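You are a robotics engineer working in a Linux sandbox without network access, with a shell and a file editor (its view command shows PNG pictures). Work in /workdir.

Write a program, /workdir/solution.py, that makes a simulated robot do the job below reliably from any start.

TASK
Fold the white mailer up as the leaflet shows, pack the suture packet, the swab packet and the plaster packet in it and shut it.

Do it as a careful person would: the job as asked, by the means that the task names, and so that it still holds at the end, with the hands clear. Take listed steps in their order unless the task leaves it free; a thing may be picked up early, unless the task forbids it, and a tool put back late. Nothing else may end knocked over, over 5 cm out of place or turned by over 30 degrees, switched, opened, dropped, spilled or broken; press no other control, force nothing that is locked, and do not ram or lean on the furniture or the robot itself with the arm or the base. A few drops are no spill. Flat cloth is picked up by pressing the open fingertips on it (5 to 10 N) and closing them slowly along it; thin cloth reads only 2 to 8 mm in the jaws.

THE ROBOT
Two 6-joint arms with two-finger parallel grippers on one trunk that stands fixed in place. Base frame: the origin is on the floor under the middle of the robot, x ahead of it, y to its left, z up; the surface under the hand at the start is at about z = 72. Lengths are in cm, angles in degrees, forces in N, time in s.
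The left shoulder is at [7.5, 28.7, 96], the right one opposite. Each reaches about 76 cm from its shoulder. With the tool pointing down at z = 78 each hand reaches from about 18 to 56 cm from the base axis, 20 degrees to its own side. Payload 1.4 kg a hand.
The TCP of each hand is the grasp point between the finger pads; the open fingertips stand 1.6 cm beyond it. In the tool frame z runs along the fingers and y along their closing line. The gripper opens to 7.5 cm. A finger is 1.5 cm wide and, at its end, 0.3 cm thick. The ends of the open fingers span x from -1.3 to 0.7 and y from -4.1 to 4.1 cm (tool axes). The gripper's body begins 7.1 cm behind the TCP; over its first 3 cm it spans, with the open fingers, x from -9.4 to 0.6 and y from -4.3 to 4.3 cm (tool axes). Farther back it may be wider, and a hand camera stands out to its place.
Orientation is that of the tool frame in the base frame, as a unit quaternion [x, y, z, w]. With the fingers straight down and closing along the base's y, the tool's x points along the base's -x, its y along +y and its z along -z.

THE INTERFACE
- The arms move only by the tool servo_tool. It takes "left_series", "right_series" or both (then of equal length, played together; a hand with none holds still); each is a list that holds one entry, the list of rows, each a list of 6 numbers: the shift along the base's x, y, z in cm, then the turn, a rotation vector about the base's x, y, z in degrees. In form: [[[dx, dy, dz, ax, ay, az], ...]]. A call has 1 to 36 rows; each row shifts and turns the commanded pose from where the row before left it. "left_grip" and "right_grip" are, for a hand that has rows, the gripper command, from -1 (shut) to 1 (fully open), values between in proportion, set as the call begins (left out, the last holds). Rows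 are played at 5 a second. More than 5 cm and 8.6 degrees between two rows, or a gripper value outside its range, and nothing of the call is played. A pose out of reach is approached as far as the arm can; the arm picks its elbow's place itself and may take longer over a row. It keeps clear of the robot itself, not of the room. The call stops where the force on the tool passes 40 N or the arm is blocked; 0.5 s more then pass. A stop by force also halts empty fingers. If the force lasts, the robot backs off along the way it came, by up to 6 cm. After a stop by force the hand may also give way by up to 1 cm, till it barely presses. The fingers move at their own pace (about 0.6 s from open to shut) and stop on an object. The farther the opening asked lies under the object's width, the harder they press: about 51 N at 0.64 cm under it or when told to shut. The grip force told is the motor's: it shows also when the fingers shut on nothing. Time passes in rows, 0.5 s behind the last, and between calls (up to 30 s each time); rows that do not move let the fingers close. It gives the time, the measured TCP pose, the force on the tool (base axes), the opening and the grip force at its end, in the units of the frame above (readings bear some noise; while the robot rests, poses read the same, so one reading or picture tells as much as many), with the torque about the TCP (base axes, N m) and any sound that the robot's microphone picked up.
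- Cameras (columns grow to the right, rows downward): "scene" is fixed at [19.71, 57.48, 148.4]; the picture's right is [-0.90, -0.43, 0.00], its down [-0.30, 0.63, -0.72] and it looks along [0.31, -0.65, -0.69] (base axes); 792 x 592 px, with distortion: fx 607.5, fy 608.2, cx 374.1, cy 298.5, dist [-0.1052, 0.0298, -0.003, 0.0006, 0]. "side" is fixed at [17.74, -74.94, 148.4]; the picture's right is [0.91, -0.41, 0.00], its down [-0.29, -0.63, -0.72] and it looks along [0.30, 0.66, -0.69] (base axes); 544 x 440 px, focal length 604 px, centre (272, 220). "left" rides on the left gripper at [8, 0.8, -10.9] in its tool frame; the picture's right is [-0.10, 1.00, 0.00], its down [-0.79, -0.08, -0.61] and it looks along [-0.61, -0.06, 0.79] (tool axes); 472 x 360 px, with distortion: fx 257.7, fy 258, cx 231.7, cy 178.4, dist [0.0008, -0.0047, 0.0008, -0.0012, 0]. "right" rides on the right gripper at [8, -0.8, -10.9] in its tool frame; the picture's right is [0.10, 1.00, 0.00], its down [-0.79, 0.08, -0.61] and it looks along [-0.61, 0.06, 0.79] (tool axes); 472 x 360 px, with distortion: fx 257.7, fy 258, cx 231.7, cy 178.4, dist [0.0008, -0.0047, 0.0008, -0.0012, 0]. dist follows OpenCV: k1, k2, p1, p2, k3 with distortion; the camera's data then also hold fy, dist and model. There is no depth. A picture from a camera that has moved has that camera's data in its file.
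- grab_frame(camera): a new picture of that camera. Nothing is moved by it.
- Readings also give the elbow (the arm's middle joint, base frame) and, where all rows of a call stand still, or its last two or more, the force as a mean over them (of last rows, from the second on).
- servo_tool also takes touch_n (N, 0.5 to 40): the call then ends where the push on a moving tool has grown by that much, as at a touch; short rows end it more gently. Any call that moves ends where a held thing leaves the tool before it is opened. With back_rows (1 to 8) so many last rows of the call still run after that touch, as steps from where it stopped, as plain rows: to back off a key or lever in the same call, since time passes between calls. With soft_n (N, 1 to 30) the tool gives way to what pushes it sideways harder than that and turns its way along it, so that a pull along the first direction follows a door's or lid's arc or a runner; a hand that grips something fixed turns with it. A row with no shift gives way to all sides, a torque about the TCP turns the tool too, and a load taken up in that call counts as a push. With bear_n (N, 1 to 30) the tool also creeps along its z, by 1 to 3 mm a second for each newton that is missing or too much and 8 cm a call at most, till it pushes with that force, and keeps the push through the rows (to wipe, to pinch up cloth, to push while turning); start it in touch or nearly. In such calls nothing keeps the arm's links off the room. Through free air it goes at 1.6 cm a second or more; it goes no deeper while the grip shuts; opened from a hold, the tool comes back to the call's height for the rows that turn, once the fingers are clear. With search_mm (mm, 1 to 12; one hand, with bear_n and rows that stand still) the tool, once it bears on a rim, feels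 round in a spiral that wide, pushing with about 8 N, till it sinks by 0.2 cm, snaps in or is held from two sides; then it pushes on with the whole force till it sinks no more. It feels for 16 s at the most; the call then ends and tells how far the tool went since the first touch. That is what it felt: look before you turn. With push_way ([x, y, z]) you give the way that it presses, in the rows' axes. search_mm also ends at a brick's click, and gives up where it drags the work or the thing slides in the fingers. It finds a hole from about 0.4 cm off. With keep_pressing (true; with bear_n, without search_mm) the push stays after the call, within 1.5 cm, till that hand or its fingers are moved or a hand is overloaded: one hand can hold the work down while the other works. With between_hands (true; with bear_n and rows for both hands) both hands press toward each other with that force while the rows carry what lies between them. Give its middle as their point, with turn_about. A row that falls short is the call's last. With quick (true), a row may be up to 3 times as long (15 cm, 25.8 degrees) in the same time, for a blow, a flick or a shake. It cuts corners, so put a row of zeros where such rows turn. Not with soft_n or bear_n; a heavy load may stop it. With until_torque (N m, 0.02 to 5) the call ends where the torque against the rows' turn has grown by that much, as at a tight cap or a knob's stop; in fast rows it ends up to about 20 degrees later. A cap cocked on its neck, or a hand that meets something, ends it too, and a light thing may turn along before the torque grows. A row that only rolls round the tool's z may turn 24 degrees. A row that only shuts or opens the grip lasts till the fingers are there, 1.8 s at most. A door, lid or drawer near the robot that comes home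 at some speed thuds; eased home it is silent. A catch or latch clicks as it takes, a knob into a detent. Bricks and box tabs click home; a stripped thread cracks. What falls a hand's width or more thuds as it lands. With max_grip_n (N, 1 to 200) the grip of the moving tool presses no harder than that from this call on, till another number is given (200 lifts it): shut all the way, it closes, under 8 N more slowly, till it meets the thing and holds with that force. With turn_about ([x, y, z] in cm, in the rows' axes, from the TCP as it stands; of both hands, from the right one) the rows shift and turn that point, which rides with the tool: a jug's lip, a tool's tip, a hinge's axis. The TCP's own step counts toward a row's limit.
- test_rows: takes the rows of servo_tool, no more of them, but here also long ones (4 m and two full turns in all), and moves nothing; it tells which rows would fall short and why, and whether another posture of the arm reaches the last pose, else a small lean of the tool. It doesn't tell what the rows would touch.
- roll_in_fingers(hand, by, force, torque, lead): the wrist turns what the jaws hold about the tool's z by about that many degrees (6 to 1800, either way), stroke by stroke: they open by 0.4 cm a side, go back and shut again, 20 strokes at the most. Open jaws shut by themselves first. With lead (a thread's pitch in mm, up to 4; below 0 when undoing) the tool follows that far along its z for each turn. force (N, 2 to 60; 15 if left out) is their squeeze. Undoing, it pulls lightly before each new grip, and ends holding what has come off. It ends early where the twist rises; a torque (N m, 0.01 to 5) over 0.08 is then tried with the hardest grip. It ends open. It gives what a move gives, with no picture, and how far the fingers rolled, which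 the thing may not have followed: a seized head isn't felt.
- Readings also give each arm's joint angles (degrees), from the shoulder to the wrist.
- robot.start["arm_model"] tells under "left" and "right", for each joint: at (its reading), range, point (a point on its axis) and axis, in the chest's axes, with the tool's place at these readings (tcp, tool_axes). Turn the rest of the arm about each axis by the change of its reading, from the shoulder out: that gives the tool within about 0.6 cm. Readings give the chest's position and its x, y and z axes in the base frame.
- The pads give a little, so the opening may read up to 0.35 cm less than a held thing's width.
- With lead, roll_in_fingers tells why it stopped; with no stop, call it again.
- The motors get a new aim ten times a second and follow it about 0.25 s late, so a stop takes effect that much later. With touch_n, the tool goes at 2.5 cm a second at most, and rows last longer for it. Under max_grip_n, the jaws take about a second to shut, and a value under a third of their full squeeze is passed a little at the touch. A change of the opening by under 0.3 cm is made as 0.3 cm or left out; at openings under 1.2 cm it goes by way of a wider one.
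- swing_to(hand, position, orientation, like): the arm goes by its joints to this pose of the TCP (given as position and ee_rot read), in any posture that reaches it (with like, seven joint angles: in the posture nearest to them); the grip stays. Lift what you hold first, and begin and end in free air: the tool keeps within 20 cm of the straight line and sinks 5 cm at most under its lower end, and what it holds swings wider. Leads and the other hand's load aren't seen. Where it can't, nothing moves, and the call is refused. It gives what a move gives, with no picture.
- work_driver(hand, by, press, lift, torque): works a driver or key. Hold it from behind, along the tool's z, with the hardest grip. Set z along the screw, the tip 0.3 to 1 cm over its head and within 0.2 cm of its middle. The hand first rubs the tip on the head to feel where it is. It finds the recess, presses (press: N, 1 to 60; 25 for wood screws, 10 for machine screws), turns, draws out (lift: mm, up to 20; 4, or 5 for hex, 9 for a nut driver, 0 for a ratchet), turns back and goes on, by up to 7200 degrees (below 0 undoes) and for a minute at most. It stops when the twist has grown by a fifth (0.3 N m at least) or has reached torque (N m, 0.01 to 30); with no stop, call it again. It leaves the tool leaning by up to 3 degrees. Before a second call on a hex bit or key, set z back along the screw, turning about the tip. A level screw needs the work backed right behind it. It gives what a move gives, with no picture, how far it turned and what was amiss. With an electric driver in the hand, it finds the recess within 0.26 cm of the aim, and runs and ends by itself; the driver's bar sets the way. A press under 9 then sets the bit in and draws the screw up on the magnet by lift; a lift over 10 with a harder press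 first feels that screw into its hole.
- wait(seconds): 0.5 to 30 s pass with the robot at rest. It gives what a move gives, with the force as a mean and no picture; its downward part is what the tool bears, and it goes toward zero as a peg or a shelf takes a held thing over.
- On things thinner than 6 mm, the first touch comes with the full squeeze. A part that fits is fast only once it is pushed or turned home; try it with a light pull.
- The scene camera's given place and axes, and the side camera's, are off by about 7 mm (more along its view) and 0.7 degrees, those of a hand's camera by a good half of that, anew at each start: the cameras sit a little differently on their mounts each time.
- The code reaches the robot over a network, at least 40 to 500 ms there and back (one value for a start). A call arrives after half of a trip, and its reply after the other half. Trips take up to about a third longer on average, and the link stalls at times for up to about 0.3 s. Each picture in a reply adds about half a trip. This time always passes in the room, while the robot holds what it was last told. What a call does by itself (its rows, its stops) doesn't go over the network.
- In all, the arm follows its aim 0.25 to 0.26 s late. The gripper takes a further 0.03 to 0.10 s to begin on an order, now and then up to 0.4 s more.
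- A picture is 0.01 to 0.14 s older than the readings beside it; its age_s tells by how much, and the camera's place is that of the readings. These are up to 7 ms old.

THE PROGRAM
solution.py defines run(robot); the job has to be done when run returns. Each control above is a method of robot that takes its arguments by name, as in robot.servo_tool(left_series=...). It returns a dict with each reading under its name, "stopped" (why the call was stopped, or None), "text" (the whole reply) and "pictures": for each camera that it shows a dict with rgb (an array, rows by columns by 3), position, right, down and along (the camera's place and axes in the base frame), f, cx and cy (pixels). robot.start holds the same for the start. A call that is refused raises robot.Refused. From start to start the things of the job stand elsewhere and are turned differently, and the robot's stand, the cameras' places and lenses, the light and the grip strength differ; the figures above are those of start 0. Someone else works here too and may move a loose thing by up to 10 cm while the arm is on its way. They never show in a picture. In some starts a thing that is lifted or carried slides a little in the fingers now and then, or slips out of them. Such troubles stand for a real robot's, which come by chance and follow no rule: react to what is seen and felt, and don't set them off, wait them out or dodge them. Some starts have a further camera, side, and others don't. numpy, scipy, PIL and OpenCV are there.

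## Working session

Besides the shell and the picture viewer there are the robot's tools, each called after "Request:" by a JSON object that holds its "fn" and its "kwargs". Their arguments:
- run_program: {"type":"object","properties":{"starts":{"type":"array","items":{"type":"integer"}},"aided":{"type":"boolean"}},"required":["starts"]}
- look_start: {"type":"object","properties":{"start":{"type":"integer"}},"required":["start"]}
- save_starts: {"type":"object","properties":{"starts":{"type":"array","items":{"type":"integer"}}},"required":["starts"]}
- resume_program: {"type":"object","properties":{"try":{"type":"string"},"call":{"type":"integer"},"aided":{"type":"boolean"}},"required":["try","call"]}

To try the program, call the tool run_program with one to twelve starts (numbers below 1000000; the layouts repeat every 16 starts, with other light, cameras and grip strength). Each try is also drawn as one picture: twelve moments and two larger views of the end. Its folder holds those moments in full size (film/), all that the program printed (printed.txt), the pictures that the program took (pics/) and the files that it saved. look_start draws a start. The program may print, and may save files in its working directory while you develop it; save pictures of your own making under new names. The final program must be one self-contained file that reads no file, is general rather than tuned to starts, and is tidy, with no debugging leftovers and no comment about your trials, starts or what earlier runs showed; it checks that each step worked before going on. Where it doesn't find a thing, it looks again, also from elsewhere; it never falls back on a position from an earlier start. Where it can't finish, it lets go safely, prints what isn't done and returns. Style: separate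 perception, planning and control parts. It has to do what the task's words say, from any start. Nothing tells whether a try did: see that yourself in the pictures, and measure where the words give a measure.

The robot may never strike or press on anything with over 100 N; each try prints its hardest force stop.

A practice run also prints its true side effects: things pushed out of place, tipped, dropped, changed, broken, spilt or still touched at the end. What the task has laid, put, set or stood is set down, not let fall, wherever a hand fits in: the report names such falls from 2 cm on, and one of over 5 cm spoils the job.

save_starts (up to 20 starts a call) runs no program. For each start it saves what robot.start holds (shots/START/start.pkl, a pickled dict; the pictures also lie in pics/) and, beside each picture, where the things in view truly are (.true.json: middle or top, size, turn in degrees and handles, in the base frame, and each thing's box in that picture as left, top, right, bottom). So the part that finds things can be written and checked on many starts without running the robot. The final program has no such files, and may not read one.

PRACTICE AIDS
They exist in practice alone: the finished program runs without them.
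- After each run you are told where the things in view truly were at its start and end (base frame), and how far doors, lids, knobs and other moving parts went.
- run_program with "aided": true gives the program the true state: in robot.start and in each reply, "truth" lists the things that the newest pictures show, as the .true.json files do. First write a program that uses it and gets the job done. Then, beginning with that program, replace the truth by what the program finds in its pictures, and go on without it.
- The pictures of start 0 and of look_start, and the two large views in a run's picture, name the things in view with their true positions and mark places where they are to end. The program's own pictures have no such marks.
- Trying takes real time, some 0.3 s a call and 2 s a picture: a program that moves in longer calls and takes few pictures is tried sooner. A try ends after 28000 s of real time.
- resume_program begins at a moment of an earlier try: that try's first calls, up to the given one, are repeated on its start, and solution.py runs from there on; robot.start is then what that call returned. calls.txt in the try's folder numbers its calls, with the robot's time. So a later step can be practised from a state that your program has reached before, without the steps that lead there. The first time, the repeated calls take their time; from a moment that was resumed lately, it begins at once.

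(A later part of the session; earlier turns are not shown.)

```bash
cd /workdir; cat src/60_moves.py
```

```text
# ======================================================================================
# Control: the moves of the hands on the mailer and the packets
# ======================================================================================

SIDE_WALL_U = -1.5      # where the fingers work on a side wall, clear of the standing lid
LID_V = -1.5            # ... and on the lid
LID_PITCH = 35          # of a hand at the standing lid, which is near the end of its reach
ROLLING = 3.2           # the opening of fingers that roll a side wall over


class Moves:
    def __init__(self, robot):
        self.crew = Crew(robot)
        self.mailer, self.pins = None, {}

    def place(self, side):
        return Place(self.mailer, side)

    def pinch_fold(self, pinch, now):
        """Rolls up a flap that is folded by `now`, without pulling on the rest of the blank."""
        crew, side, root = self.crew, pinch.side, pinch.root(now)
        hand, dip = crew.hands[side], pinch.dip if now < 5 else -1

        def pressing(share, opening, force=24, pace=STEADY, dip=0):
            return hand.eased(pinch.waypoint(self.mailer, root, share, opening, force, pace, dip), 10.5 - share)

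        first = pressing(0, OPEN, 0, SLOW, dip)
        crew.swing(raised(first, 8), openings={side: OPEN})
        crew.approach(raised(first, 1.5))
        crew.follow(first, replace(first, push=24 * DOWN))
        root[:2] = self.place(side).local(hand.point(first.at))[:2]
        crew.follow(pressing(0, OPEN - 0.6, pace=0.1, dip=dip), openings={side: 0},
                    max_grip_n=pinch.bite if now < 5 else 9, rest=3)
        if now < 20:
            crew.follow(pressing(0.5, hand.opening - 0.3), pressing(1, hand.opening - 0.8, 16))
        else:
            for share in (0.17, 0.33, 0.5, 0.67, 0.83, 1, 1, 1, 1, 1):
                narrower = max(hand.opening - 0.9, 0)
                crew.follow(pressing(share, max(hand.opening - 0.5, 0), 24 - 8 * share),
                            openings={side: narrower}, max_grip_n=12)
        for share, force in ((0.9, 5), (0.7, 2), (0.4, 0)):
            wider = min(hand.opening + 2, OPEN)
            crew.follow(pressing(share, wider, force, 2), openings={side: wider}, max_grip_n=200)
            root += 0.3 * pinch.inward
        crew.follow(raised(pressing(0.2, OPEN, 0), 1.5), raised(pressing(0.1, OPEN, 0, 2), 9), openings={side: OPEN})
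        self.stand_by(side)

    def stand_by(self, *sides):
        mailer = facing_robot(self.mailer, 8)
        self.crew.swing(*(standby(Place(mailer, side)) for side in sides), openings=dict.fromkeys(sides, OPEN))

    def pin(self, side, point, turn, force=20, opening=0):
        """Holds the mailer down with the fingertips."""
        crew, at = self.crew, self.place(side)
        goal = at(point, turn, SLOW, at=lowest(turn))
        crew.swing(raised(goal, 12), openings={side: opening})
        crew.approach(replace(raised(goal, 1.5), pace=STEADY))
        crew.follow(goal, replace(goal, push=force * DOWN))
        self.pins[side] = point, turn, goal.at, force

    def unpin(self, side):
        _, turn, corner, _ = self.pins.pop(side)
        at = self.place(side)
        goal = at(at.local(self.crew.hands[side].point(corner)), turn, SLOW, at=corner)
        self.crew.follow(goal, raised(goal, 1.5), replace(raised(goal, 12), pace=FAST))
        self.stand_by(side)

    @contextmanager
    def holding(self, side, let_go):
        """While one hand holds, the other works. After trouble, that one backs off before the first lets go."""
        try:
            yield
        except Trouble:
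            self.back_off(-side)
            raise
        finally:
            let_go(side)

    def pinned(self, side, *how):
        self.pin(side, *how)
        return self.holding(side, self.unpin)

    def push_along(self, there, back, meanwhile=lambda: None):
        side = there[0].side
        self.crew.swing(there[0], openings={side: 0})
        self.crew.follow(*there, rest=4)
        meanwhile()
        self.crew.follow(*back)
        self.stand_by(side)

    def drag(self, side, shift):
        """Presses the fingertips on the middle of the flat blank and draws it along the table."""
        turn = posture(145)
        self.pin(side, MIDDLE, rotation([0, 0, -side * self.mailer.yaw]) @ turn, 10, OPEN)
        first = Waypoint(side, self.crew.hands[side].point(lowest(turn)), self.crew.hands[side].pose()[1],
                         9 * DOWN + 3 * unit(shift), lowest(turn), 0.8)
        last = replace(first, point=first.point + shift)
        self.mailer = self.mailer.moved_to(*self.mailer.pose + 0.8 * shift)
        self.crew.follow(first, last, replace(last, push=3 * DOWN))
        self.unpin(side)

    def look_from(self, *poses):
        """The views of the hands' cameras from these poses."""
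        views = []
        for goal in poses:
            self.crew.swing(goal, openings={goal.side: OPEN})
            views.append(self.crew.look(goal.side))
        return views

    def come_over_ears(self, side):
        at = self.place(side)
        self.crew.swing(at((-4, 19, 16), posture(180, 10, -30)), at((-2, 14, 11), EDGES_DOWN), openings={side: OPEN})

    def draw_front_wall(self, side):
        """Presses the edge of one finger on the front ear and draws the front wall upright by it.

        Gives a move that lays both fingers on the ears, or None if the finger has slipped off.
        """
        crew, at, hand, folds = self.crew, self.place(side), self.crew.hands[side], self.mailer.folds
        stages = np.linspace((folds[FRONT], folds[part(side, "front ear")]), (84, 84), 4)
        first, *way = (on_front_ear(at, *stage) for stage in stages)
        crew.approach(replace(first, point=first.point + at.axes @ [-1, 0, 2.2], pace=STEADY), raised(first, 1),
                      openings={side: EAR_SPAN}, max_grip_n=200)
        crew.follow(replace(first, push=at.axes @ [1.5, 0, 0]), replace(first, push=at.axes @ [3, 0, -8]))
        higher = np.clip(hand.point(first.at)[2] - first.point[2], -0.5, 0.5)
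        if (hand.point(first.at) - first.point) @ at.axes[:, 0] < -0.9:
            return None
        pushes = [3, 0, -11], [2, 0, -14], [0, 0, -14]
        crew.follow(*(replace(raised(goal, higher), push=at.axes @ push) for goal, push in zip(way, pushes)))
        off = hand.point(first.at) - raised(way[-1], higher).point

        def hold_ears(wall, opening):
            goal = raised(on_both_ears(at, wall, opening), higher)
            crew.follow(replace(goal, push=19 * DOWN), openings={side: opening}, max_grip_n=15)

        return hold_ears if off[2] > -0.7 and abs(off @ at.axes[:, 0]) < 1.4 else None

    def lift_off_ears(self, side):
        at, hand = self.place(side), self.crew.hands[side]
        goal = at(at.local(hand.point(EDGE)), EDGES_DOWN, SLOW, at=EDGE)
        self.crew.follow(goal, replace(raised(goal, max(TABLE_Z + 9 - goal.point[2], 0)), pace=0.7))

    def let_go_of_ears(self, side):
        at = self.place(side)
        self.lift_off_ears(side)
        self.crew.follow(at((-2, 14, 11), EDGES_DOWN, 2))
        self.crew.swing(at((-4, 19, 16), posture(180, 10, -30)))
        self.stand_by(side)

    def lift_side_wall(self, side):
        """Takes the inner wall by its faces and lifts it, which raises the outer wall."""
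        crew, at = self.crew, self.place(side)
        outer, top, inner = (part(side, name) for name in ("outer wall", "wall top", "inner wall"))
        now, bent = self.mailer.folds[outer], self.mailer.bend(side)

        def at_wall(rise, bend, lever, gap=0.0, opening=0.0, pace=STEADY):
            turn = posture(180, 28, max(rise + bend, np.interp(lever, (4.5, 5.2, 8), (35, 45, 50))) - 90)
            point = at.behind(inner, (SIDE_WALL_U, 16.3 + lever), gap, {outer: rise, top: 0, inner: bend})
            return at(np.maximum(point, [-np.inf, -np.inf, 0.7]), turn, pace, at=fingertip(turn, -1, opening))

        bend = max(bent, 35 - now)
        first = at_wall(now, bent, 8, 1.35, 3.2)
        crew.swing(raised(first, 6), openings={side: 3.2})
        crew.approach(raised(first, 1.5))
        crew.follow(first, at_wall(now, bent, 5.2, 1.2, 3.2),
                    at_wall(now, bend, 4.5, 0, 3.2), at_wall(now, bend, 2.5, 0, 3.2))
        crew.follow(at_wall(now + 12, bend, 2.5, opening=0.3), openings={side: 0}, max_grip_n=12, rest=3)
        if crew.hands[side].opening < 0.1:
            raise Trouble("the inner wall is not between the fingers")
        most = np.clip(105 - bent, 50, 72)
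        rises = steps(min(now + 20, most), most, 10)
        bends = np.minimum(np.interp(rises, (15, most), (bend, max(bent, 20))), 112 - rises)
        crew.follow(*(at_wall(*stage, 2.5, opening=0.3) for stage in zip(rises, bends)))
        crew.follow(at_wall(40, max(bent, 15), 3.5, 0.5, 4), openings={side: 4}, max_grip_n=200)
        crew.follow(at_wall(40, max(bent, 15), 9, 1.5, 4, 2))
        self.stand_by(side)

    def astride(self, side, v, z, force=0, pace=0.7):
        """Waypoint of fingers on both sides of a side wall."""
        return self.place(side)((SIDE_WALL_U, v, z), posture(180, 28), pace, force * DOWN)

    def on_outer_wall(self, side, v, z, lean, inward=0, down=0, pace=0.5, opening=ROLLING):
        """Waypoint of the lower one of two leaning fingers; the upper one reaches over the wall's top."""
        turn = posture(180, 28, -lean)
        return self.place(side)((SIDE_WALL_U, v, z), turn, pace, (0, -inward, -down), fingertip(turn, -1, opening))

    def roll_side_wall(self, side):
        """Pushes the outer wall upright and begins to roll the inner wall over the ears."""
        crew, at, leaning = self.crew, self.place(side), posture(180, 28, -58)
        outer, inner = part(side, "outer wall"), part(side, "inner wall")

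        def behind(name, v, rise, finger, opening):
            point = at.behind(name, (SIDE_WALL_U, v), 0.1, {outer: rise, inner: max(self.mailer.folds[inner], 20)})
            return at(point, leaning, at=fingertip(leaning, finger, opening))

        if self.mailer.bend(side) > 80:
            now = self.mailer.folds[outer]
            up = [behind(outer, 14.5, rise, -1, ROLLING) for rise in steps(now, max(now, 80), 15)]
            outside = replace(up[0], point=up[0].point + at.axes @ [0, 2.5, 0.5], pace=2)
            crew.swing(backed(outside, 5), openings={side: ROLLING})
            crew.approach(outside)
        else:
            up = [behind(inner, 18.5, rise, 1, ROLLING) for rise in (60, 75, 80)]
            outside = at((SIDE_WALL_U, 23.6, 1.2), posture(180, 28, -35))  # the front ear may hold the wall down flat
            crew.swing(raised(outside, 10), openings={side: 0})
            crew.approach(replace(raised(outside, 1.5), pace=2))
            crew.follow(outside, at((SIDE_WALL_U, 20.6, 1.1), posture(180, 28, -46)),
                        at((SIDE_WALL_U, 18.2, 1.6), leaning),
                        *(behind(inner, 18.5, rise, 1, 0) for rise in (28, 45, 52)))
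        crew.follow(*up, self.on_outer_wall(side, 9.4, 5.2, 58, 2), openings={side: ROLLING}, rest=2, max_grip_n=200)

    def press_ridge(self, side, home, inward):
        """The upper finger presses on the wall's narrow top, so that its crease gives and not only the inner wall's.

        The hand rights itself as it presses, which makes the inner wall help. With too little push `inward` the outer
        wall leans out, and the finger comes to rest on the ears.
        """
        crew, on_ridge = self.crew, self.on_outer_wall(side, 9.6, 3.6, 58, inward, 12)
        crew.follow(self.on_outer_wall(side, 9.6, 4.5, 58, inward, 6), on_ridge)
        _, v, z = self.place(side).local(crew.hands[side].point(on_ridge.at))
        for lean, opening, lower, force in ((58, ROLLING, 0.4, 28), (50, 2.7, 0.1, 27), (42, 2.2, -0.1, 26)):
            with suppress(FellShort):
                crew.follow(self.on_outer_wall(side, v, z - lower, lean, inward, force, opening=opening),
                            openings={side: opening})
            if crew.clicks >= home:
                break
            if crew.hands[side].point(on_ridge.at)[2] < TABLE_Z + 1.5:
                raise Trouble("the fingers have slipped off the side wall")
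        crew.follow(self.on_outer_wall(side, 9.5, 3.4, lean - 3, 0, 6, 2, opening))
        crew.follow(self.on_outer_wall(side, 9.6, 3, 25, 0, 2, STEADY), openings={side: ROLLING})

    def stroke_side_wall(self, side, opening, home):
        """Squeezes the two layers of a side wall together and slides down them, which draws the tabs into their slots.

        So light a squeeze comes out differently each time, and is taken anew till the fingers can slide with it.
        """
        crew, hand = self.crew, self.crew.hands[side]
        crew.follow(self.astride(side, 8.7, 1.6), openings={side: 2})
        for _ in range(5):
            crew.follow(self.astride(side, 9, 1.6), openings={side: 1.5})
            crew.grip(side, opening)
            if crew.clicks >= home:
                return
            if 7 < hand.squeeze < 18:
                break
            opening -= 0.04 * (hand.squeeze <= 7)
        if hand.squeeze < 2 and hand.opening < 0.7:
            raise Trouble("the side wall is not between the fingers")
        with suppress(FellShort):
            crew.follow(hand.eased(self.astride(side, 9, 1.3, min(2 * hand.squeeze, 30)), 11.3), rest=3)
        crew.follow(self.astride(side, 9, hand.point()[2] - TABLE_Z, 5))

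    def seat_side_wall(self, side):
        """Works on a rolled side wall till its tabs click home. Tells whether both did."""
        crew, home = self.crew, self.crew.clicks + 2
        sprung_back = {part(side, "outer wall"): 51, part(side, "wall top"): 42, part(side, "inner wall"): 66}
        for attempt in range(3):
            with suppress(FellShort):       # card that snaps through may jolt a hand to a stop
                if attempt:
                    crew.follow(self.astride(side, 8.4, 2.2), openings={side: ROLLING})
                    crew.follow(self.on_outer_wall(side, 9.6, 3.4, 25, 1, pace=STEADY),
                                self.on_outer_wall(side, 9.4, 5, 58, 2, pace=STEADY))
                self.press_ridge(side, home, inward=2 + 2 * attempt)
                self.mailer = self.mailer.with_folds(sprung_back)
                crew.follow(self.astride(side, 8.2, 1.6))
                for opening in (0.79, 0.76):
                    if crew.clicks < home:
                        self.stroke_side_wall(side, opening, home)
            if crew.clicks >= home:
                break
        for opening, v in ((3.5, 8.7), (5.5, 8.5), (OPEN, 8.5)):
            with suppress(FellShort):
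                crew.follow(self.astride(side, v, 2.8), openings={side: opening})
        crew.follow(self.astride(side, 8.5, 7), self.astride(side, 9, 11), self.astride(side, 14, 14, pace=FAST))
        return crew.clicks >= home

    def slide(self, way, arrived):
        """Takes the standing front wall between the fingers and slides the mailer along by it."""
        crew, first, last = self.crew, way[0], way[-1]
        crew.swing(raised(first, 8), openings={first.side: 5})
        crew.approach(replace(backed(first, 4), pace=2), first)
        if not 0.1 < crew.grip(first.side, 0, 25) < 1:
            raise Trouble("the front wall is not between the fingers")
        self.mailer = arrived
        crew.follow(*(raised(goal, 0.2) for goal in way), last)
        crew.grip(first.side, 5, rest=2)
        crew.follow(backed(last, 4), replace(raised(last, 8), pace=FAST))

    def check_hold(self, side, packet):
        if abs(self.crew.hands[side].opening - packet.width) > 0.8:
            raise Trouble(f"the {packet.name} is not in the fingers")

    def take_packet(self, packet, grasp):
        crew = self.crew
        crew.approach(replace(backed(grasp, 3), pace=2))
        crew.follow(grasp)
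        crew.grip(grasp.side, 0, 10)
        self.check_hold(grasp.side, packet)
        crew.follow(raised(grasp, 4))
        self.check_hold(grasp.side, packet)

    def set_down(self, packet, goal):
        crew = self.crew
        crew.approach(replace(raised(goal, 4), pace=2))
        self.check_hold(goal.side, packet)
        crew.follow(goal)
        crew.grip(goal.side, OPEN, 10, rest=2)
        crew.follow(raised(goal, 3), replace(backed(goal, 9), pace=2))

    def rake(self, side, packet):
        """Draws a packet that is too far off toward the hand's shoulder."""
        x, y, _ = [packet.x, packet.y, 0] - self.crew.hands[side].arm.points[0]
        at, turn = Place(Mailer(packet.x, packet.y, np.degrees(np.arctan2(y, x))), side), posture(90, 0, 47)
        far = max(at.local(corner)[0] for corner in packet.corners())
        behind, near = at((min(far + 1.5, 69 - np.hypot(x, y)), 0, 0.8), turn), at((far - 10, 0, 0.8), turn)
        self.crew.swing(raised(near, 9), openings={side: 0})
        self.crew.approach(raised(behind, 3))
        self.crew.follow(behind, near, raised(near, 9))
        x, y, _ = at((-9, 0, 0), turn).point
        return replace(packet, x=x, y=y)

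    def put_in(self, side, packet, pitch):
        """Lays the packet that a hand holds into the box, at its level."""
        crew, at, turn = self.crew, self.place(side), posture(90, max(pitch, -5), 17)
        above = at((-1, 0.5, 11), turn, 2, at=PADS)
        crew.swing(at((-3, 27, 11), turn, at=PADS))
        self.check_hold(side, packet)
        crew.approach(above)
        self.check_hold(side, packet)
        crew.follow(at((1.5 - 0.2 * packet.level, 0.5, 1.9 + packet.level), turn, at=PADS))
        crew.grip(side, packet.width + 0.8, 10, rest=2)
        crew.follow(replace(above, pace=STEADY))

    def look_inside(self, side):
        crew, at, turn = self.crew, self.place(side), posture(90, 13, 15)
        crew.follow(at((-1.5, 0.5, 12), turn, 2, at=PADS), openings={side: 5.5}, max_grip_n=200)
        view = crew.look(side)
        crew.follow(at((-3, 16, 14), turn, FAST, at=PADS))
        return view

    def on_tuck_flap(self, side, fold, lid=None, gap=0.0, v=2, push=(0, 0, 0), pace=STEADY):
        """Waypoint of fingers that hold the tuck flap from above, if it and the lid were folded so."""
        at, folds = self.place(side), self.mailer.folds
        lid = folds[LID] if lid is None else lid
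        point = at.behind(TUCK, (23.7 + gap, v), -CARD / 2, {TUCK: fold, LID: lid})
        return at(point, posture(90, LID_PITCH, folds[BACK] + lid + fold - 90), pace, push)

    def hold_lid(self, side):
        """Comes to the tuck flap from the side, edge on, and grips it."""
        crew, now = self.crew, self.mailer.folds[TUCK]
        crew.swing(self.place(side)((0, 19, 22), posture(90, LID_PITCH)), self.on_tuck_flap(side, now, gap=2, v=15),
                   openings={side: 5})
        crew.approach(self.on_tuck_flap(side, now, gap=2, v=11.5))
        hold = self.on_tuck_flap(side, now)
        crew.follow(self.on_tuck_flap(side, now, gap=2, v=4, pace=1.5), hold)
        if crew.grip(side, 0, 40) < 0.1:
            raise Trouble("the tuck flap is not between the fingers")
        if (crew.hands[side].point() - hold.point) @ hold.turn[:, 2] > 1:
            raise Trouble("the fingers have sunk to the tuck flap's crease")
        crew.follow(replace(hold, push=8 * DOWN))

    def let_go_of_lid(self, side, fold, lid=None):
        crew = self.crew
        crew.follow(self.on_tuck_flap(side, fold, lid))
        crew.grip(side, 4.5, rest=2)
        crew.follow(self.on_tuck_flap(side, fold, lid, 2.5, 3), self.on_tuck_flap(side, fold, lid, 2.5, 16, pace=2))
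        crew.swing(self.place(side)((-2, 19, 21), posture(90, LID_PITCH)))
        self.stand_by(side)

    def bend_tuck_flap(self, side):
        """With the tuck flap in the fingers: folds it, then eases the lid's stiff crease by leaning the lid forward."""
        now, lid = self.mailer.folds[TUCK], self.mailer.folds[LID]
        self.crew.follow(*(self.on_tuck_flap(side, fold, np.interp(fold, (40, 120), (lid, -28)),
                                             push=np.interp(fold, (30, 60), (8, 2)) * DOWN)
                           for fold in [*steps(now, 120, 10), 90, 65]))
        self.crew.follow(*(self.on_tuck_flap(side, 58 - 0.6 * fold, max(fold, lid), push=(-onward, 0, -4))
                           for fold, onward in ((0, 0), (10, 3), (20, 3), (30, 2), (38, 1))))
        self.let_go_of_lid(side, 56, max(16, lid))

    def on_side_wall(self, side, point, opening, push=(0, 0, 0), pace=SLOW):
        """Waypoint of the upper one of two leaning fingers."""
        turn = posture(180, 28, -50)
        return self.place(side)(point, turn, pace, push, fingertip(turn, 1, opening))

    def pin_side_wall(self, side):
        """Holds the box down with one fingertip on top of a side wall; the other one finds the wall's outer face."""
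        crew, top = self.crew, np.array([1, 8.7, HEIGHT + CARD])
        crew.swing(self.on_side_wall(side, top + [0, 6, 5], 1.2), openings={side: 1.2})
        crew.approach(self.on_side_wall(side, top + [0, 1.2, 0.5], 1.2, pace=STEADY))
        crew.follow(self.on_side_wall(side, top, 1.2), self.on_side_wall(side, top, 1.2, (0, -1, -16)))

    def let_go_of_side_wall(self, side):
        """The wall is wedged between the fingers, so they stop pressing before they open, and open before they rise."""
        crew = self.crew
        top = self.place(side).local(crew.hands[side].point(self.on_side_wall(side, np.zeros(3), 1.2).at))
        for opening, height, force in ((1.2, 0, 2), (2.7, 0.3, 0), (4.2, 0.5, 0)):
            crew.follow(self.on_side_wall(side, top + [0, 0, height], opening, force * DOWN, STEADY),
                        openings={side: opening})
        crew.follow(*(self.on_side_wall(side, top + shift, 4.2, pace=pace)
                      for shift, pace in (([0, 0.6, 1.2], SLOW), ([0, 2.5, 3], STEADY), ([0, 7, 5], FAST))))
        self.stand_by(side)

    def on_lid(self, side, lid, lean, opening, gap=0.0, force=3):
        """Waypoint of the rear finger on the lid, if that leant by `lid` from the upright."""
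        at, turn = self.place(side), posture(90, LID_PITCH, lean)
        point = at.behind(LID, (17.5, LID_V), gap, {LID: lid + 90 - self.mailer.folds[BACK]})
        return at(point, turn, 0.6, force * DOWN, fingertip(turn, -1, opening))

    def lower_lid(self, side, radius=9.55):
        """One finger keeps the tuck flap bent enough to pass the front wall while the other brings the lid down."""
        crew, at, hand = self.crew, self.place(side), self.crew.hands[side]
        back = self.mailer.folds[BACK] - 90
        now, bent = back + self.mailer.folds[LID], self.mailer.folds[TUCK]
        hinge = at.behind(LID, (11.72, LID_V), -CARD / 2, {})

        def polar(which):
            u, _, z = at.local(hand.point(fingertip(hand.pose()[1], which, hand.opening) * [1, side, 1])) - hinge
            return np.hypot(u, z), np.degrees(np.arctan2(-u, z))

        turn, widest = posture(90, LID_PITCH), 5.8
        over = [at(at.behind(TUCK, (26.4, LID_V), 0, {TUCK: fold, LID: now - back + 0.15 * (fold - bent)}), turn, 0.6,
                   rotation([0, -30, 0]) @ [0, 0, -2], fingertip(turn, 1, widest)) for fold in steps(bent, 108, 12)]
        first = replace(over[0], push=np.zeros(3))
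        crew.swing(replace(first, point=first.point + at.axes @ [0, 12, 2.5]), openings={side: widest})
        crew.approach(replace(raised(first, 2), pace=2))
        crew.follow(first, *over[1:])
        inward, onward = 2.3, 1.5
        for angles in ((52, 60, 68, 75, 81, 85, 85), (75, 70, 70, 81, 85, 85)):
            for angle in angles:
                turn, about_hinge = posture(90, LID_PITCH, np.clip(angle - 66, 0, 14)), rotation([0, -angle, 0])
                opening = max(hand.opening - 0.4, 4.4)
                crew.follow(at(hinge + about_hinge @ [0, 0, radius], turn, 0.7, about_hinge @ [-onward, 0, -inward],
                               fingertip(turn, 1, opening)), openings={side: opening})
                distance, reached = polar(1)
                inward = np.clip(inward + 1.2 * (distance - radius) - 0.15, -1, 4.5)
                onward = np.clip(onward + 0.3 * (angle - reached), 0, 7)
            if polar(-1)[1] > 61:
                break
            radius, inward, onward = radius - 0.5, inward + 0.5, 1.5
        else:
            raise Trouble("the lid does not come down")
        crew.follow(self.on_lid(side, 71, 14, 5.4, force=6), openings={side: 5.4})
        crew.follow(self.on_lid(side, 74, 3, 6, force=6), self.on_lid(side, 78, 0, 7, force=6), openings={side: 7})

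    def come_onto_lid(self, side):
        goal = self.on_lid(side, self.mailer.folds[BACK] + self.mailer.folds[LID] - 90, 0, 7, force=0)
        self.crew.swing(raised(goal, 8), openings={side: 7})
        self.crew.follow(goal)

    def press_lid_home(self, side):
        shut = self.on_lid(side, 90, 0, 7)
        self.crew.follow(shut, replace(shut, push=12 * DOWN), rest=3)
        self.crew.follow(shut, self.on_lid(side, 90, 0, 7, 2, 0), replace(self.on_lid(side, 90, 0, 7, 10, 0), pace=2))
        self.stand_by(side)

    def back_off(self, *sides):
        """Lets go of whatever these hands hold or press, and takes them up and out of the way."""
        for side in sides:
            hand = self.crew.hands[side]
            hand.forget_plan()
            here = Waypoint(side, hand.point(), hand.pose()[1], np.zeros(3), TIP, STEADY)
            clear = backed(here, 4)
            clear = replace(raised(clear, max(TABLE_Z + 14 - clear.point[2], 0)), pace=2)
            opening = min(hand.opening + 2.5, OPEN)
            for goal in (here, backed(here, 4), clear) if here.point[2] < TABLE_Z + 16 else ():
                with suppress(Trouble):
                    self.crew.follow(goal, openings={side: opening}, max_grip_n=200)
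        for side in sorted(sides, key=lambda side: -side * self.crew.hands[side].point()[1]):
            with suppress(Trouble):
                self.stand_by(side)
```

```bash
cd /workdir; cat src/00_head.py src/50_ctl.py
```

```text
"""Folds the white mailer up, packs the three packets in it and shuts it.

Lengths are in cm, angles in degrees, forces in N. The mailer's own frame has its origin on the
table under the middle of its floor, u toward the lid, v to the left of that and z up.
"""
import re
from contextlib import contextmanager, suppress
from dataclasses import dataclass, field, replace
from functools import partial
from itertools import cycle, product, takewhile

import cv2
import numpy as np
from scipy.ndimage import map_coordinates
from scipy.spatial.transform import Rotation

TABLE_Z = 72.0
SIDES = LEFT, RIGHT = 1, -1
SIDE_NAME = {LEFT: "left", RIGHT: "right"}


class Trouble(Exception):
    """A step did not go as planned."""


class FellShort(Trouble):
    """An arm could not follow its command all the way."""


class GiveUp(Exception):
    """A step has failed too often."""


# ======================================================================================
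# Geometry
# ======================================================================================

def unit(vector):
    vector = np.asarray(vector, float)
    return vector / np.linalg.norm(vector, axis=-1, keepdims=True)


def cross_matrix(a):
    return np.array([[0, -a[2], a[1]], [a[2], 0, -a[0]], [-a[1], a[0], 0]])


def rotation(rotvec):
    """Matrix of a rotation vector in degrees."""
    return cv2.Rodrigues(np.radians(np.asarray(rotvec, float)))[0]


def rotvec_of(matrix):
    return np.degrees(Rotation.from_matrix(matrix).as_rotvec())


def about_z(angle):
    return rotation([0, 0, angle])


def cosd(angle):
    return np.cos(np.radians(angle))


def sind(angle):
    return np.sin(np.radians(angle))


def wrapped(angle, period=360):
    return (angle + period / 2) % period - period / 2


def steps(first, last, most):
    """Evenly spaced values from first to last, no more than `most` apart."""
    return np.linspace(first, last, int(np.ceil(abs(last - first) / most)) + 1)


# ======================================================================================
# Control
# ======================================================================================

class Hand:
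    """Turns waypoints into poses to command, feeding friction, sag and the wanted push forward."""

    def __init__(self, start, side):
        self.side, self.name = side, SIDE_NAME[side]
        self.arm = Arm(start, side)
        self.read(start)
        self.forget_plan()
        self.command = self.read_pose

    def read(self, reply):
        self.joints = np.array(reply[f"{self.name}_joint angles"])[JOINTS]
        self.read_pose = (np.array(reply[f"{self.name}_position"]),
                          Rotation.from_quat(reply[f"{self.name}_ee_rot"]).as_matrix())
        self.opening = reply[f"{self.name}_opening"]
        self.squeeze = reply[f"{self.name}_grasp_force"]

    def forget_plan(self):
        """Starts afresh from the readings."""
        self.planned, self.moving, self.push, self.load = self.joints, np.zeros(6), np.zeros(3), np.zeros(6)

    def pose(self):
        return self.arm.true_pose(self.joints - FLEX * self.load, self.moving)

    def point(self, at=TIP):
        tcp, turn = self.pose()
        return tcp + turn @ at

    def eased(self, goal, most):
        """The waypoint with no more push than keeps the command so near. One farther off passes for a blocked arm."""
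        q = self.joints_for(goal.point, goal.turn, goal.at, self.planned, self.arm.home)
        give = COMPLIANCE * self.arm.torques(q, goal.point, goal.push)
        distance = np.linalg.norm(self.arm.pose(q + give)[0] - self.arm.pose(q)[0])
        return replace(goal, push=goal.push * most / max(distance, most))

    def command_for(self, q, at=TIP, push=np.zeros(3)):
        self.moving = np.clip(self.moving + 4 * (q - self.planned) / FRICTION_LAG, -1, 1)
        self.planned, self.push = q, push
        tcp, tool = self.arm.pose(q)
        self.load = self.arm.torques(q, tcp + tool @ at, push)
        aim = q + (FRICTION_LAG + BACKLASH) * self.moving - SAG * self.arm.weight_torques(q) + COMPLIANCE * self.load
        return self.arm.pose(np.clip(aim, self.arm.limits[0] + 0.5, self.arm.limits[1] - 0.5))

    def joints_for(self, point, turn, at, *seeds):
        for near in seeds or [self.planned]:
            q = self.arm.readings_for(point, turn, near, at)
            if q is not None:
                return q
        self.forget_plan()
        raise Trouble(f"the {self.name} hand can't reach {np.round(point)}")

    def commands_through(self, waypoints):
        commands = []
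        for goal in waypoints:
            tcp, turn = self.arm.true_pose(self.planned, 0)
            point, push = tcp + turn @ goal.at, self.push
            twist = rotvec_of(goal.turn @ turn.T)
            count = int(max(np.linalg.norm(goal.point - point) / goal.pace,
                            np.linalg.norm(twist) / min(7.5, 4 * goal.pace),
                            np.linalg.norm(goal.push - push) / 6)) + 1
            for share in np.arange(1, count + 1) / count:
                q = self.joints_for(point + share * (goal.point - point), rotation(twist * share) @ turn, goal.at)
                commands.append(self.command_for(q, goal.at, push + share * (goal.push - push)))
        return commands

    def commands_by_joints(self, goal):
        """The way to a waypoint along a straight line in the joints' angles."""
        first, last = self.planned, self.joints_for(goal.point, goal.turn, goal.at, self.planned, self.arm.home)
        count = int((np.abs(last - first) / [4, 4, 5, 6, 6, 8]).max()) + 1
        way = [self.arm.clear_of_trunk(first + share * (last - first)) for share in np.arange(1, count) / count]
        return [self.command_for(q) for q in [*way, last]]

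    def step_to(self, command):
        step = np.r_[command[0] - self.command[0], rotvec_of(command[1] @ self.command[1].T)]
        self.command = command
        return step

    def take_back(self, steps_not_played):
        for step in steps_not_played[::-1]:
            self.command = self.command[0] - step[:3], rotation(-step[3:]) @ self.command[1]
        self.forget_plan()

    def trim(self, gain=0.6):
        """In free air: makes up for the distance between the planned pose and the one read."""
        wanted, wanted_turn = self.arm.pose(self.planned + BACKLASH * self.moving)
        position, turn = self.arm.pose(self.joints)
        self.command = (self.command[0] + gain * (position - wanted),
                        rotation(gain * rotvec_of(turn @ wanted_turn.T)) @ self.command[1])


class Crew:
    """The two hands and the cameras."""

    def __init__(self, robot):
        self.robot = robot
        self.hands = {side: Hand(robot.start, side) for side in (LEFT, RIGHT)}
        self.fixed_cameras = [name for name in ("scene", "side") if name in robot.start["pictures"]]
        self.fixed_poses = {}       # of these cameras, as measured
        self.clicks = 0

    def send(self, hands, rows, **options):
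        """Plays one call. Tells the row in which it ended because something slipped from the fingers, if it did."""
        series = {f"{hand.name}_series": [rows[:, index].tolist()] for index, hand in enumerate(hands)}
        try:
            reply = self.robot.servo_tool(**series, **options)
        except self.robot.Refused as refusal:
            for index, hand in enumerate(hands):
                hand.take_back(rows[:, index])
            raise Trouble(str(refusal)) from refusal
        pressed_at = {side: hand.read_pose[0] for side, hand in self.hands.items()
                      if hand not in hands and hand.push.any()}
        self.take(reply)
        if stop := reply["stopped"]:
            slipped = re.search(r"row (\d+).*left the tool", stop)
            pressing = {side: [self.hands[side].command] for side, point in pressed_at.items()
                        if np.linalg.norm(self.hands[side].read_pose[0] - point) < 2}
            for side, hand in self.hands.items():    # a stop takes both hands' commands back to where they are
                hand.command = hand.read_pose
                if side not in pressing and not slipped:
                    hand.forget_plan()
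            self.play(pressing, rest=0)
            if not slipped:
                raise FellShort(stop)
            return int(slipped[1])
        if short := next((text for key, text in reply.items() if "out of reach" in key), None):
            last = max(map(int, re.findall(r"row (\d+)", str(short))), default=len(rows))
            for index, hand in enumerate(hands):
                hand.take_back(rows[last:, index])
            raise FellShort(f"a hand fell short in {short}")
        return None

    def take(self, reply):
        for hand in self.hands.values():
            hand.read(reply)
        self.clicks += str(reply.get("heard")).count("click")

    def play(self, commands, openings=None, rest=1, **options):
        """Plays commands ({side: poses}) together, with the grippers set to `openings` ({side: cm})."""
        openings = openings or {}
        hands = [self.hands[side] for side in {*commands, *openings}]
        own = [commands.get(hand.side) or [hand.command] for hand in hands]
        count = max(map(len, own), default=0) + rest
        queue = [[poses[min(index, len(poses) - 1)] for poses in own] for index in range(count)]
        for side, opening in openings.items():
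            options[f"{SIDE_NAME[side]}_grip"] = float(np.clip(2 * opening / OPEN - 1, -1, 1))
        while queue:
            rows, taken = [], []
            while queue and len(rows) < 30:
                step = np.array([hand.step_to(pose) for hand, pose in zip(hands, queue[0])])
                parts = int((np.linalg.norm(step.reshape(-1, 2, 3), axis=2) / [4.9, 8.5]).max()) + 1
                rows += [step / parts] * parts
                taken += [None] * (parts - 1) + [queue.pop(0)]
            if slipped_in := self.send(hands, np.array(rows), **options):
                queue[:0] = filter(None, taken[slipped_in - 1:])

    def follow(self, *waypoints, openings=None, **options):
        """Leads each hand through its own waypoints, both at once."""
        sides = {goal.side for goal in waypoints}
        self.play({side: self.hands[side].commands_through([goal for goal in waypoints if goal.side == side])
                   for side in sides}, openings, **options)

    def approach(self, *waypoints, **options):
        """Follows waypoints through free air and trims what is left over at the last."""
        self.follow(*waypoints, **options)
        for side in {goal.side for goal in waypoints}:
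            self.hands[side].trim()

    def swing(self, *waypoints, openings=None):
        """Takes each hand through its waypoints by the joints, in free air."""
        commands = {}
        for goal in waypoints:
            commands.setdefault(goal.side, []).extend(self.hands[goal.side].commands_by_joints(goal))
        self.play(commands, openings, rest=2)
        for side in commands:
            self.hands[side].trim(0.4)

    def grip(self, side, opening, force=200, rest=4):
        self.play({}, {side: opening}, rest=rest, max_grip_n=force)
        return self.hands[side].opening

    def look(self, camera):
        """A view from a fixed camera (by name) or from a hand's (by side)."""
        name = SIDE_NAME.get(camera, camera)
        view = View(self.robot.grab_frame(camera=name)["pictures"][name])
        if camera in self.hands:
            hand = self.hands[camera]
            view.read_pose, view.joints, view.moving = hand.read_pose, hand.joints, hand.moving
            view.hide(hand_shapes(hand.opening) @ hand.read_pose[1].T + hand.read_pose[0])
            view.position, view.axes = hand.arm.true_camera(view)
        elif camera in self.fixed_poses:
            view.position, view.axes = self.fixed_poses[camera]
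        return view
```

```bash
cd /workdir; cat src/10_model.py src/33_track.py
```

```text
# ======================================================================================
# The mailer: panels joined by creases
# ======================================================================================

CARD = 0.3
HALF_DEPTH, HALF_WIDTH, HEIGHT = 5.4, 9.32, 6.32
FRONT, BACK, LID, TUCK = "front wall", "back wall", "lid", "tuck flap"


@dataclass
class Panel:
    parent: str
    crease: tuple       # a point (u, v) of the crease that joins it to its parent, on the flat blank
    axis: tuple         # direction (u, v) about which it folds up
    outline: list       # convex outline on the flat blank


def rectangle(u0, u1, v0, v1):
    return [(u0, v0), (u1, v0), (u1, v1), (u0, v1)]


def part(side, name):
    return f"{SIDE_NAME[side]} {name}"


def make_panels():
    tuck = [(22.2, 7.9), (25.9, 7.85), (26.9, 7.55), (27.6, 6.85), (27.9, 5.85)]
    ear = [(5.85, 9.0), (5.85, 13.7), (6.2, 14.1), (9.95, 14.1), (11.35, 11.7), (11.4, 9.0)]
    wing = [(11.9, 8.25), (12.6, 10.3), (14.2, 12.3), (16.4, 13.75), (19.6, 13.75), (21.45, 8.25)]
    panels = {
        "floor": Panel("", (0, 0), (0, 0), rectangle(-5.4, 5.4, -9.32, 9.32)),
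        "front wall": Panel("floor", (-5.4, 0), (0, 1), rectangle(-11.7, -5.4, -9.1, 9.1)),
        "back wall": Panel("floor", (5.4, 0), (0, -1), rectangle(5.4, 11.72, -9.1, 9.1)),
        "lid": Panel("back wall", (11.72, 0), (0, -1), rectangle(11.72, 22.2, -8.35, 8.35)),
        "tuck flap": Panel("lid", (22.2, 0), (0, -1), [(u, -v) for u, v in tuck] + tuck[::-1]),
    }
    for side in (LEFT, RIGHT):
        for name, parent, crease, outline in (
                ("front ear", "front wall", 9.0, [(-u, v) for u, v in ear]),
                ("back ear", "back wall", 9.0, ear),
                ("outer wall", "floor", 9.32, rectangle(-5.52, 5.52, 9.32, 15.64)),
                ("wall top", part(side, "outer wall"), 15.64, rectangle(-5.15, 5.15, 15.64, 16.3)),
                ("inner wall", part(side, "wall top"), 16.3,
                 [(-5.15, 16.3), (5.15, 16.3), (4.85, 22.5), (-4.85, 22.5)]),
                ("lid wing", "lid", 8.25, wing)):
            panels[part(side, name)] = Panel(parent, (0, side * crease), (side, 0),
                                             [(u, side * v) for u, v in outline])
    for panel in panels.values():
        outline = np.array(panel.outline, float)
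        turns_left = cv2.contourArea(np.float32(outline), oriented=True) > 0
        panel.outline = outline if turns_left else outline[::-1]
    return panels


PANELS = make_panels()
CREASES = [name for name in PANELS if name != "floor"]


@dataclass
class Mailer:
    """Where the mailer lies and how far each crease is folded."""
    x: float
    y: float
    yaw: float
    folds: dict = field(default_factory=lambda: dict.fromkeys(CREASES, 0.0))

    @property
    def origin(self):
        return np.array([self.x, self.y, TABLE_Z])

    @property
    def pose(self):
        return np.array([self.x, self.y, self.yaw])

    def moved_to(self, x, y, yaw):
        return replace(self, x=x, y=y, yaw=yaw)

    def bend(self, side):
        """How far a side's inner wall is turned against its outer wall."""
        return self.folds[part(side, "wall top")] + self.folds[part(side, "inner wall")]

    def is_locked(self, side):
        """A side wall that isn't locked springs back much farther than this."""
        return self.folds[part(side, "outer wall")] > 75

    def fixed_folds(self):
        """The folds that locked side walls hold square."""
        names = ("front ear", "back ear", "outer wall", "wall top", "inner wall")
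        return {part(side, name): 90.0 for side in SIDES if self.is_locked(side) for name in names}

    def with_folds(self, folds):
        return replace(self, folds={**self.folds, **folds})

    def panel_frames(self):
        """For each panel, the turn and shift that take it from the flat blank to where it is."""
        frames = {"floor": (about_z(self.yaw), self.origin)}
        for name in CREASES:
            panel = PANELS[name]
            turn = rotation(np.array([*panel.axis, 0]) * self.folds[name])
            pivot = np.array([*panel.crease, CARD / 2])
            parent_turn, parent_shift = frames[panel.parent]
            frames[name] = parent_turn @ turn, parent_turn @ (pivot - turn @ pivot) + parent_shift
        return frames

    def corners(self):
        """The corners of each panel, in the base frame."""
        return [np.c_[PANELS[name].outline, np.zeros(len(PANELS[name].outline))] @ turn.T + shift
                for name, (turn, shift) in self.panel_frames().items()]


PACKET_HEIGHT = 1.6


@dataclass
class Packet:
    name: str
    length: float
    width: float
    hue: float          # of its carton, in degrees
    x: float = 0.0
    y: float = 0.0
    yaw: float = 0.0    # of its length
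    level: float = 0.0  # of its underside, above the table

    def corners(self, margin=0.0):
        half = self.length / 2 + margin, self.width / 2 + margin
        return np.array([(u, v, self.level + z) for z in (0, PACKET_HEIGHT) for u, v in rectangle(
            -half[0], half[0], -half[1], half[1])]) @ about_z(self.yaw).T + [self.x, self.y, TABLE_Z]


PACKETS = (Packet("suture packet", 9.5, 4.8, 54), Packet("swab packet", 7.0, 5.4, 215),
           Packet("plaster packet", 8.5, 4.2, 357))


# ======================================================================================
# Perception: following the mailer as it is folded
# ======================================================================================

DIRECTIONS = 24
# How far each kind of crease may stand folded, and in what steps that is searched.
FOLD_RANGES = {"front wall": (120, 3), "back wall": (110, 2), "lid": (100, 2), "tuck flap": (130, 4), "ear": (110, 4),
               "outer wall": (100, 3), "inner wall": (185, 4), "lid wing": (130, 4)}
FLAPS = [name for name in CREASES if not name.endswith("top")]


class Evidence:
    """For each pixel and direction: how much more a view shows an edge there than round about."""

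    def __init__(self, view, tolerance):
        slope = np.array(np.gradient(view.grey)[::-1])
        size, angle = np.hypot(*slope), np.arctan2(-slope[1], -slope[0])
        grid = np.float32(np.indices(size.shape)[::-1])
        ahead, behind = (cv2.remap(size, *(grid + way * slope / (size + 1e-6)), cv2.INTER_LINEAR) for way in (1, -1))
        faint = max(2.5 * np.median(size[view.blocked == 0]), 3.5)
        ridges = (size >= ahead) * (size > behind) * size ** 3 / (size ** 3 + faint ** 3) * (view.blocked == 0)
        signed = [ridges * np.maximum(np.cos(angle - way), 0) ** 16
                  for way in np.arange(DIRECTIONS) * 2 * np.pi / DIRECTIONS]
        either = [one + other for one, other in zip(signed, signed[DIRECTIONS // 2:])]
        self.view, self.maps = view, []
        for image in np.float32(signed + either):
            near, around = (2.5 * tolerance * cv2.GaussianBlur(image, (0, 0), width)
                            for width in (tolerance, 3 * tolerance))
            self.maps.append(np.minimum(near, 1) - 0.5 * np.minimum(around, 1) - 0.2)
        self.maps = np.array(self.maps) * (view.blocked == 0)

    def score(self, outline, pixels=None):
        """How well the edges of an outline are borne out, at its own pixels or at other sets of them."""
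        pixels = outline.pixels if pixels is None else pixels
        way = np.int32(np.rint(np.arctan2(*outline.across.T[::-1]) * DIRECTIONS / 2 / np.pi))
        which = np.where(outline.lit, way % DIRECTIONS, DIRECTIONS + way % (DIRECTIONS // 2))
        shown = self.view.shows(pixels)
        columns, rows = np.moveaxis(np.int32(np.rint(pixels * shown[..., None])), -1, 0)
        return (self.maps[which, rows, columns] * shown) @ outline.weights()


def merit(evidence, mailer):
    return sum(seen.score(Outline(seen.view, mailer, 2)) for seen in evidence)


def search_place(evidence, mailer, reach, step, unsure=()):
    """The mailer moved, within a reach (cm, degrees), to where its edges are borne out best. Near is favoured."""
    shifts = np.array([(x, y, 0) for x, y in product(steps(-reach[0], reach[0], step[0]), repeat=2)])
    sure, places = ~CARRIED[:, [name in unsure for name in CREASES]].any(1), []
    for turn in steps(-reach[1], reach[1], step[1]):
        total = -6 * np.log1p((shifts ** 2).sum(1) + (turn / 4) ** 2)
        for seen in evidence:
            outline = Outline(seen.view, mailer.moved_to(*mailer.pose + [0, 0, turn]), 2)
            outline.length *= np.where(sure[outline.panel], 1, 0.15)
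            total += seen.score(outline, seen.view.project(outline.points + shifts[:, None]))
        places.append((total.max(), *mailer.pose + shifts[total.argmax()] + [0, 0, turn]))
    return mailer.moved_to(*max(places)[1:])


def whole_fold(mailer, flap):
    """A flap's fold. An inner wall shares its bend with the narrow top that it hangs on."""
    return mailer.folds[flap] + (mailer.folds[PANELS[flap].parent] if flap.endswith("inner wall") else 0)


def refolded(mailer, folds):
    for flap, fold in folds.items():
        top = {PANELS[flap].parent: 0.55 * max(fold - 25, 0)} if flap.endswith("inner wall") else {}
        mailer = mailer.with_folds({**top, flap: fold - sum(top.values())})
    fixed = mailer.fixed_folds()
    held = {wall: np.clip(mailer.folds[wall], 80, 92) for wall in (FRONT, BACK) if fixed}
    return mailer.with_folds({**fixed, **held})


def search_folds(evidence, mailer, flaps, likely, pull, reach=200, coarse=1):
    """The mailer with these flaps at the folds that are borne out best.

    Those of the likely mailers are favoured. A flap may well have sprung back from them, but hardly gone farther.
    """
    def choices(flap):
        most, step = next(limits for kind, limits in FOLD_RANGES.items() if flap.endswith(kind))
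        now = whole_fold(mailer, flap)
        return steps(max(now - reach, -3), min(now + reach, most), coarse * step)

    def worth(folds):
        off, beyond = np.linalg.norm(expected - folds, axis=1).min(), (folds - expected.max(0)).max()
        doubt = pull * np.log1p((off / 8) ** 2) + np.interp(beyond, (10, 18), (0, 40))
        return merit(evidence, refolded(mailer, dict(zip(flaps, folds)))) - doubt

    expected = np.array([[whole_fold(one, flap) for flap in flaps] for one in likely])
    return refolded(mailer, dict(zip(flaps, max([*expected, *product(*map(choices, flaps))], key=worth))))


def search_flap(evidence, mailer, flap, likely, pull):
    """The same for one flap over its whole range. An outer wall is searched together with its inner wall."""
    if not flap.endswith("outer wall"):
        return search_folds(evidence, mailer, [flap], likely, pull)
    pair = [flap, flap.replace("outer", "inner")]
    mailer = search_folds(evidence, mailer, pair, likely, pull, coarse=2.5)
    for each in pair:
        mailer = search_folds(evidence, mailer, [each], likely, pull, reach=12)
    return mailer


def fit_mailer(evidence, mailer, before, stirred):
    """Searches and fits the place and folds of a mailer that is roughly known."""
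    def refined(mailer, spans):
        folds = [0 if name in mailer.fixed_folds() else 8 if name in stirred else 3 if mailer.folds[name] > 5 else 1
                 for name in CREASES]
        return fit_edges([seen.view for seen in evidence], mailer, spans, (0.5, 1.5), folds, (0.06, 0.12))

    likely = [mailer, before]
    for flap in sorted(FLAPS, key=lambda flap: "outer" not in flap):
        if flap in stirred and ("outer" in flap or flap not in mailer.fixed_folds()):
            mailer = search_flap(evidence, mailer, flap, likely, 5)
    fit = refined(mailer, (4, 3))
    mailer = fit.mailer
    for flap in FLAPS if len(evidence) > 1 else ():
        own, carried = np.array(list(PANELS)) == flap, CARRIED[:, CREASES.index(flap)]
        found = min((fit.support[panels].sum() + 3) / (fit.expected[panels].sum() + 1) for panels in (own, carried))
        if flap not in mailer.fixed_folds():
            if found < 0.55:
                mailer = search_flap(evidence, mailer, flap, [mailer], 10)
            elif found < 0.85 and mailer.folds[flap] > 5:
                mailer = search_folds(evidence, mailer, [flap], [mailer], 8, reach=15)
        elif found < 0.4 and "outer" in flap:
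            mailer = search_flap(evidence, mailer, flap, [mailer], 10)
    return refined(mailer, (3, 2))


def track_mailer(views, before, stirred):
    """Finds the mailer anew; `stirred` holds the likely folds of the creases that were worked on."""
    guess = before.with_folds({**{name: 0.0 for name, fold in before.folds.items() if fold < 4}, **stirred})
    evidence, fits = [Evidence(view, 1.3) for view in views], []

    def beginnings():
        yield search_place(evidence, guess, (2.1, 6), (0.3, 1.5), stirred), stirred
        yield guess, stirred
        if len(views) > 1:
            rough, loose = [Evidence(view, 3) for view in views], [name for name in FLAPS if guess.folds[name] > 5]
            far = [search_place(rough, mailer, (13, 36), (0.7, 3)) for mailer in [guess] + [before] * bool(stirred)]
            if guess.folds[BACK] < 20:
                far += [guess.moved_to(*find_blank(view).mailer.pose) for view in views]
            yield search_place(evidence, max(far, key=partial(merit, rough)), (0.9, 3), (0.3, 1)), [*stirred, *loose]
            yield search_place(evidence, fits[0].mailer, (0.9, 3), (0.3, 1)), [*stirred, *loose]

    for mailer, unsure in beginnings():
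        fits.append(fit_mailer(evidence, mailer, before, unsure))
        fits.sort(key=lambda fit: -merit(evidence, fit.mailer))
        if fits[0].share > 0.7:
            break
    return fits[0]
```

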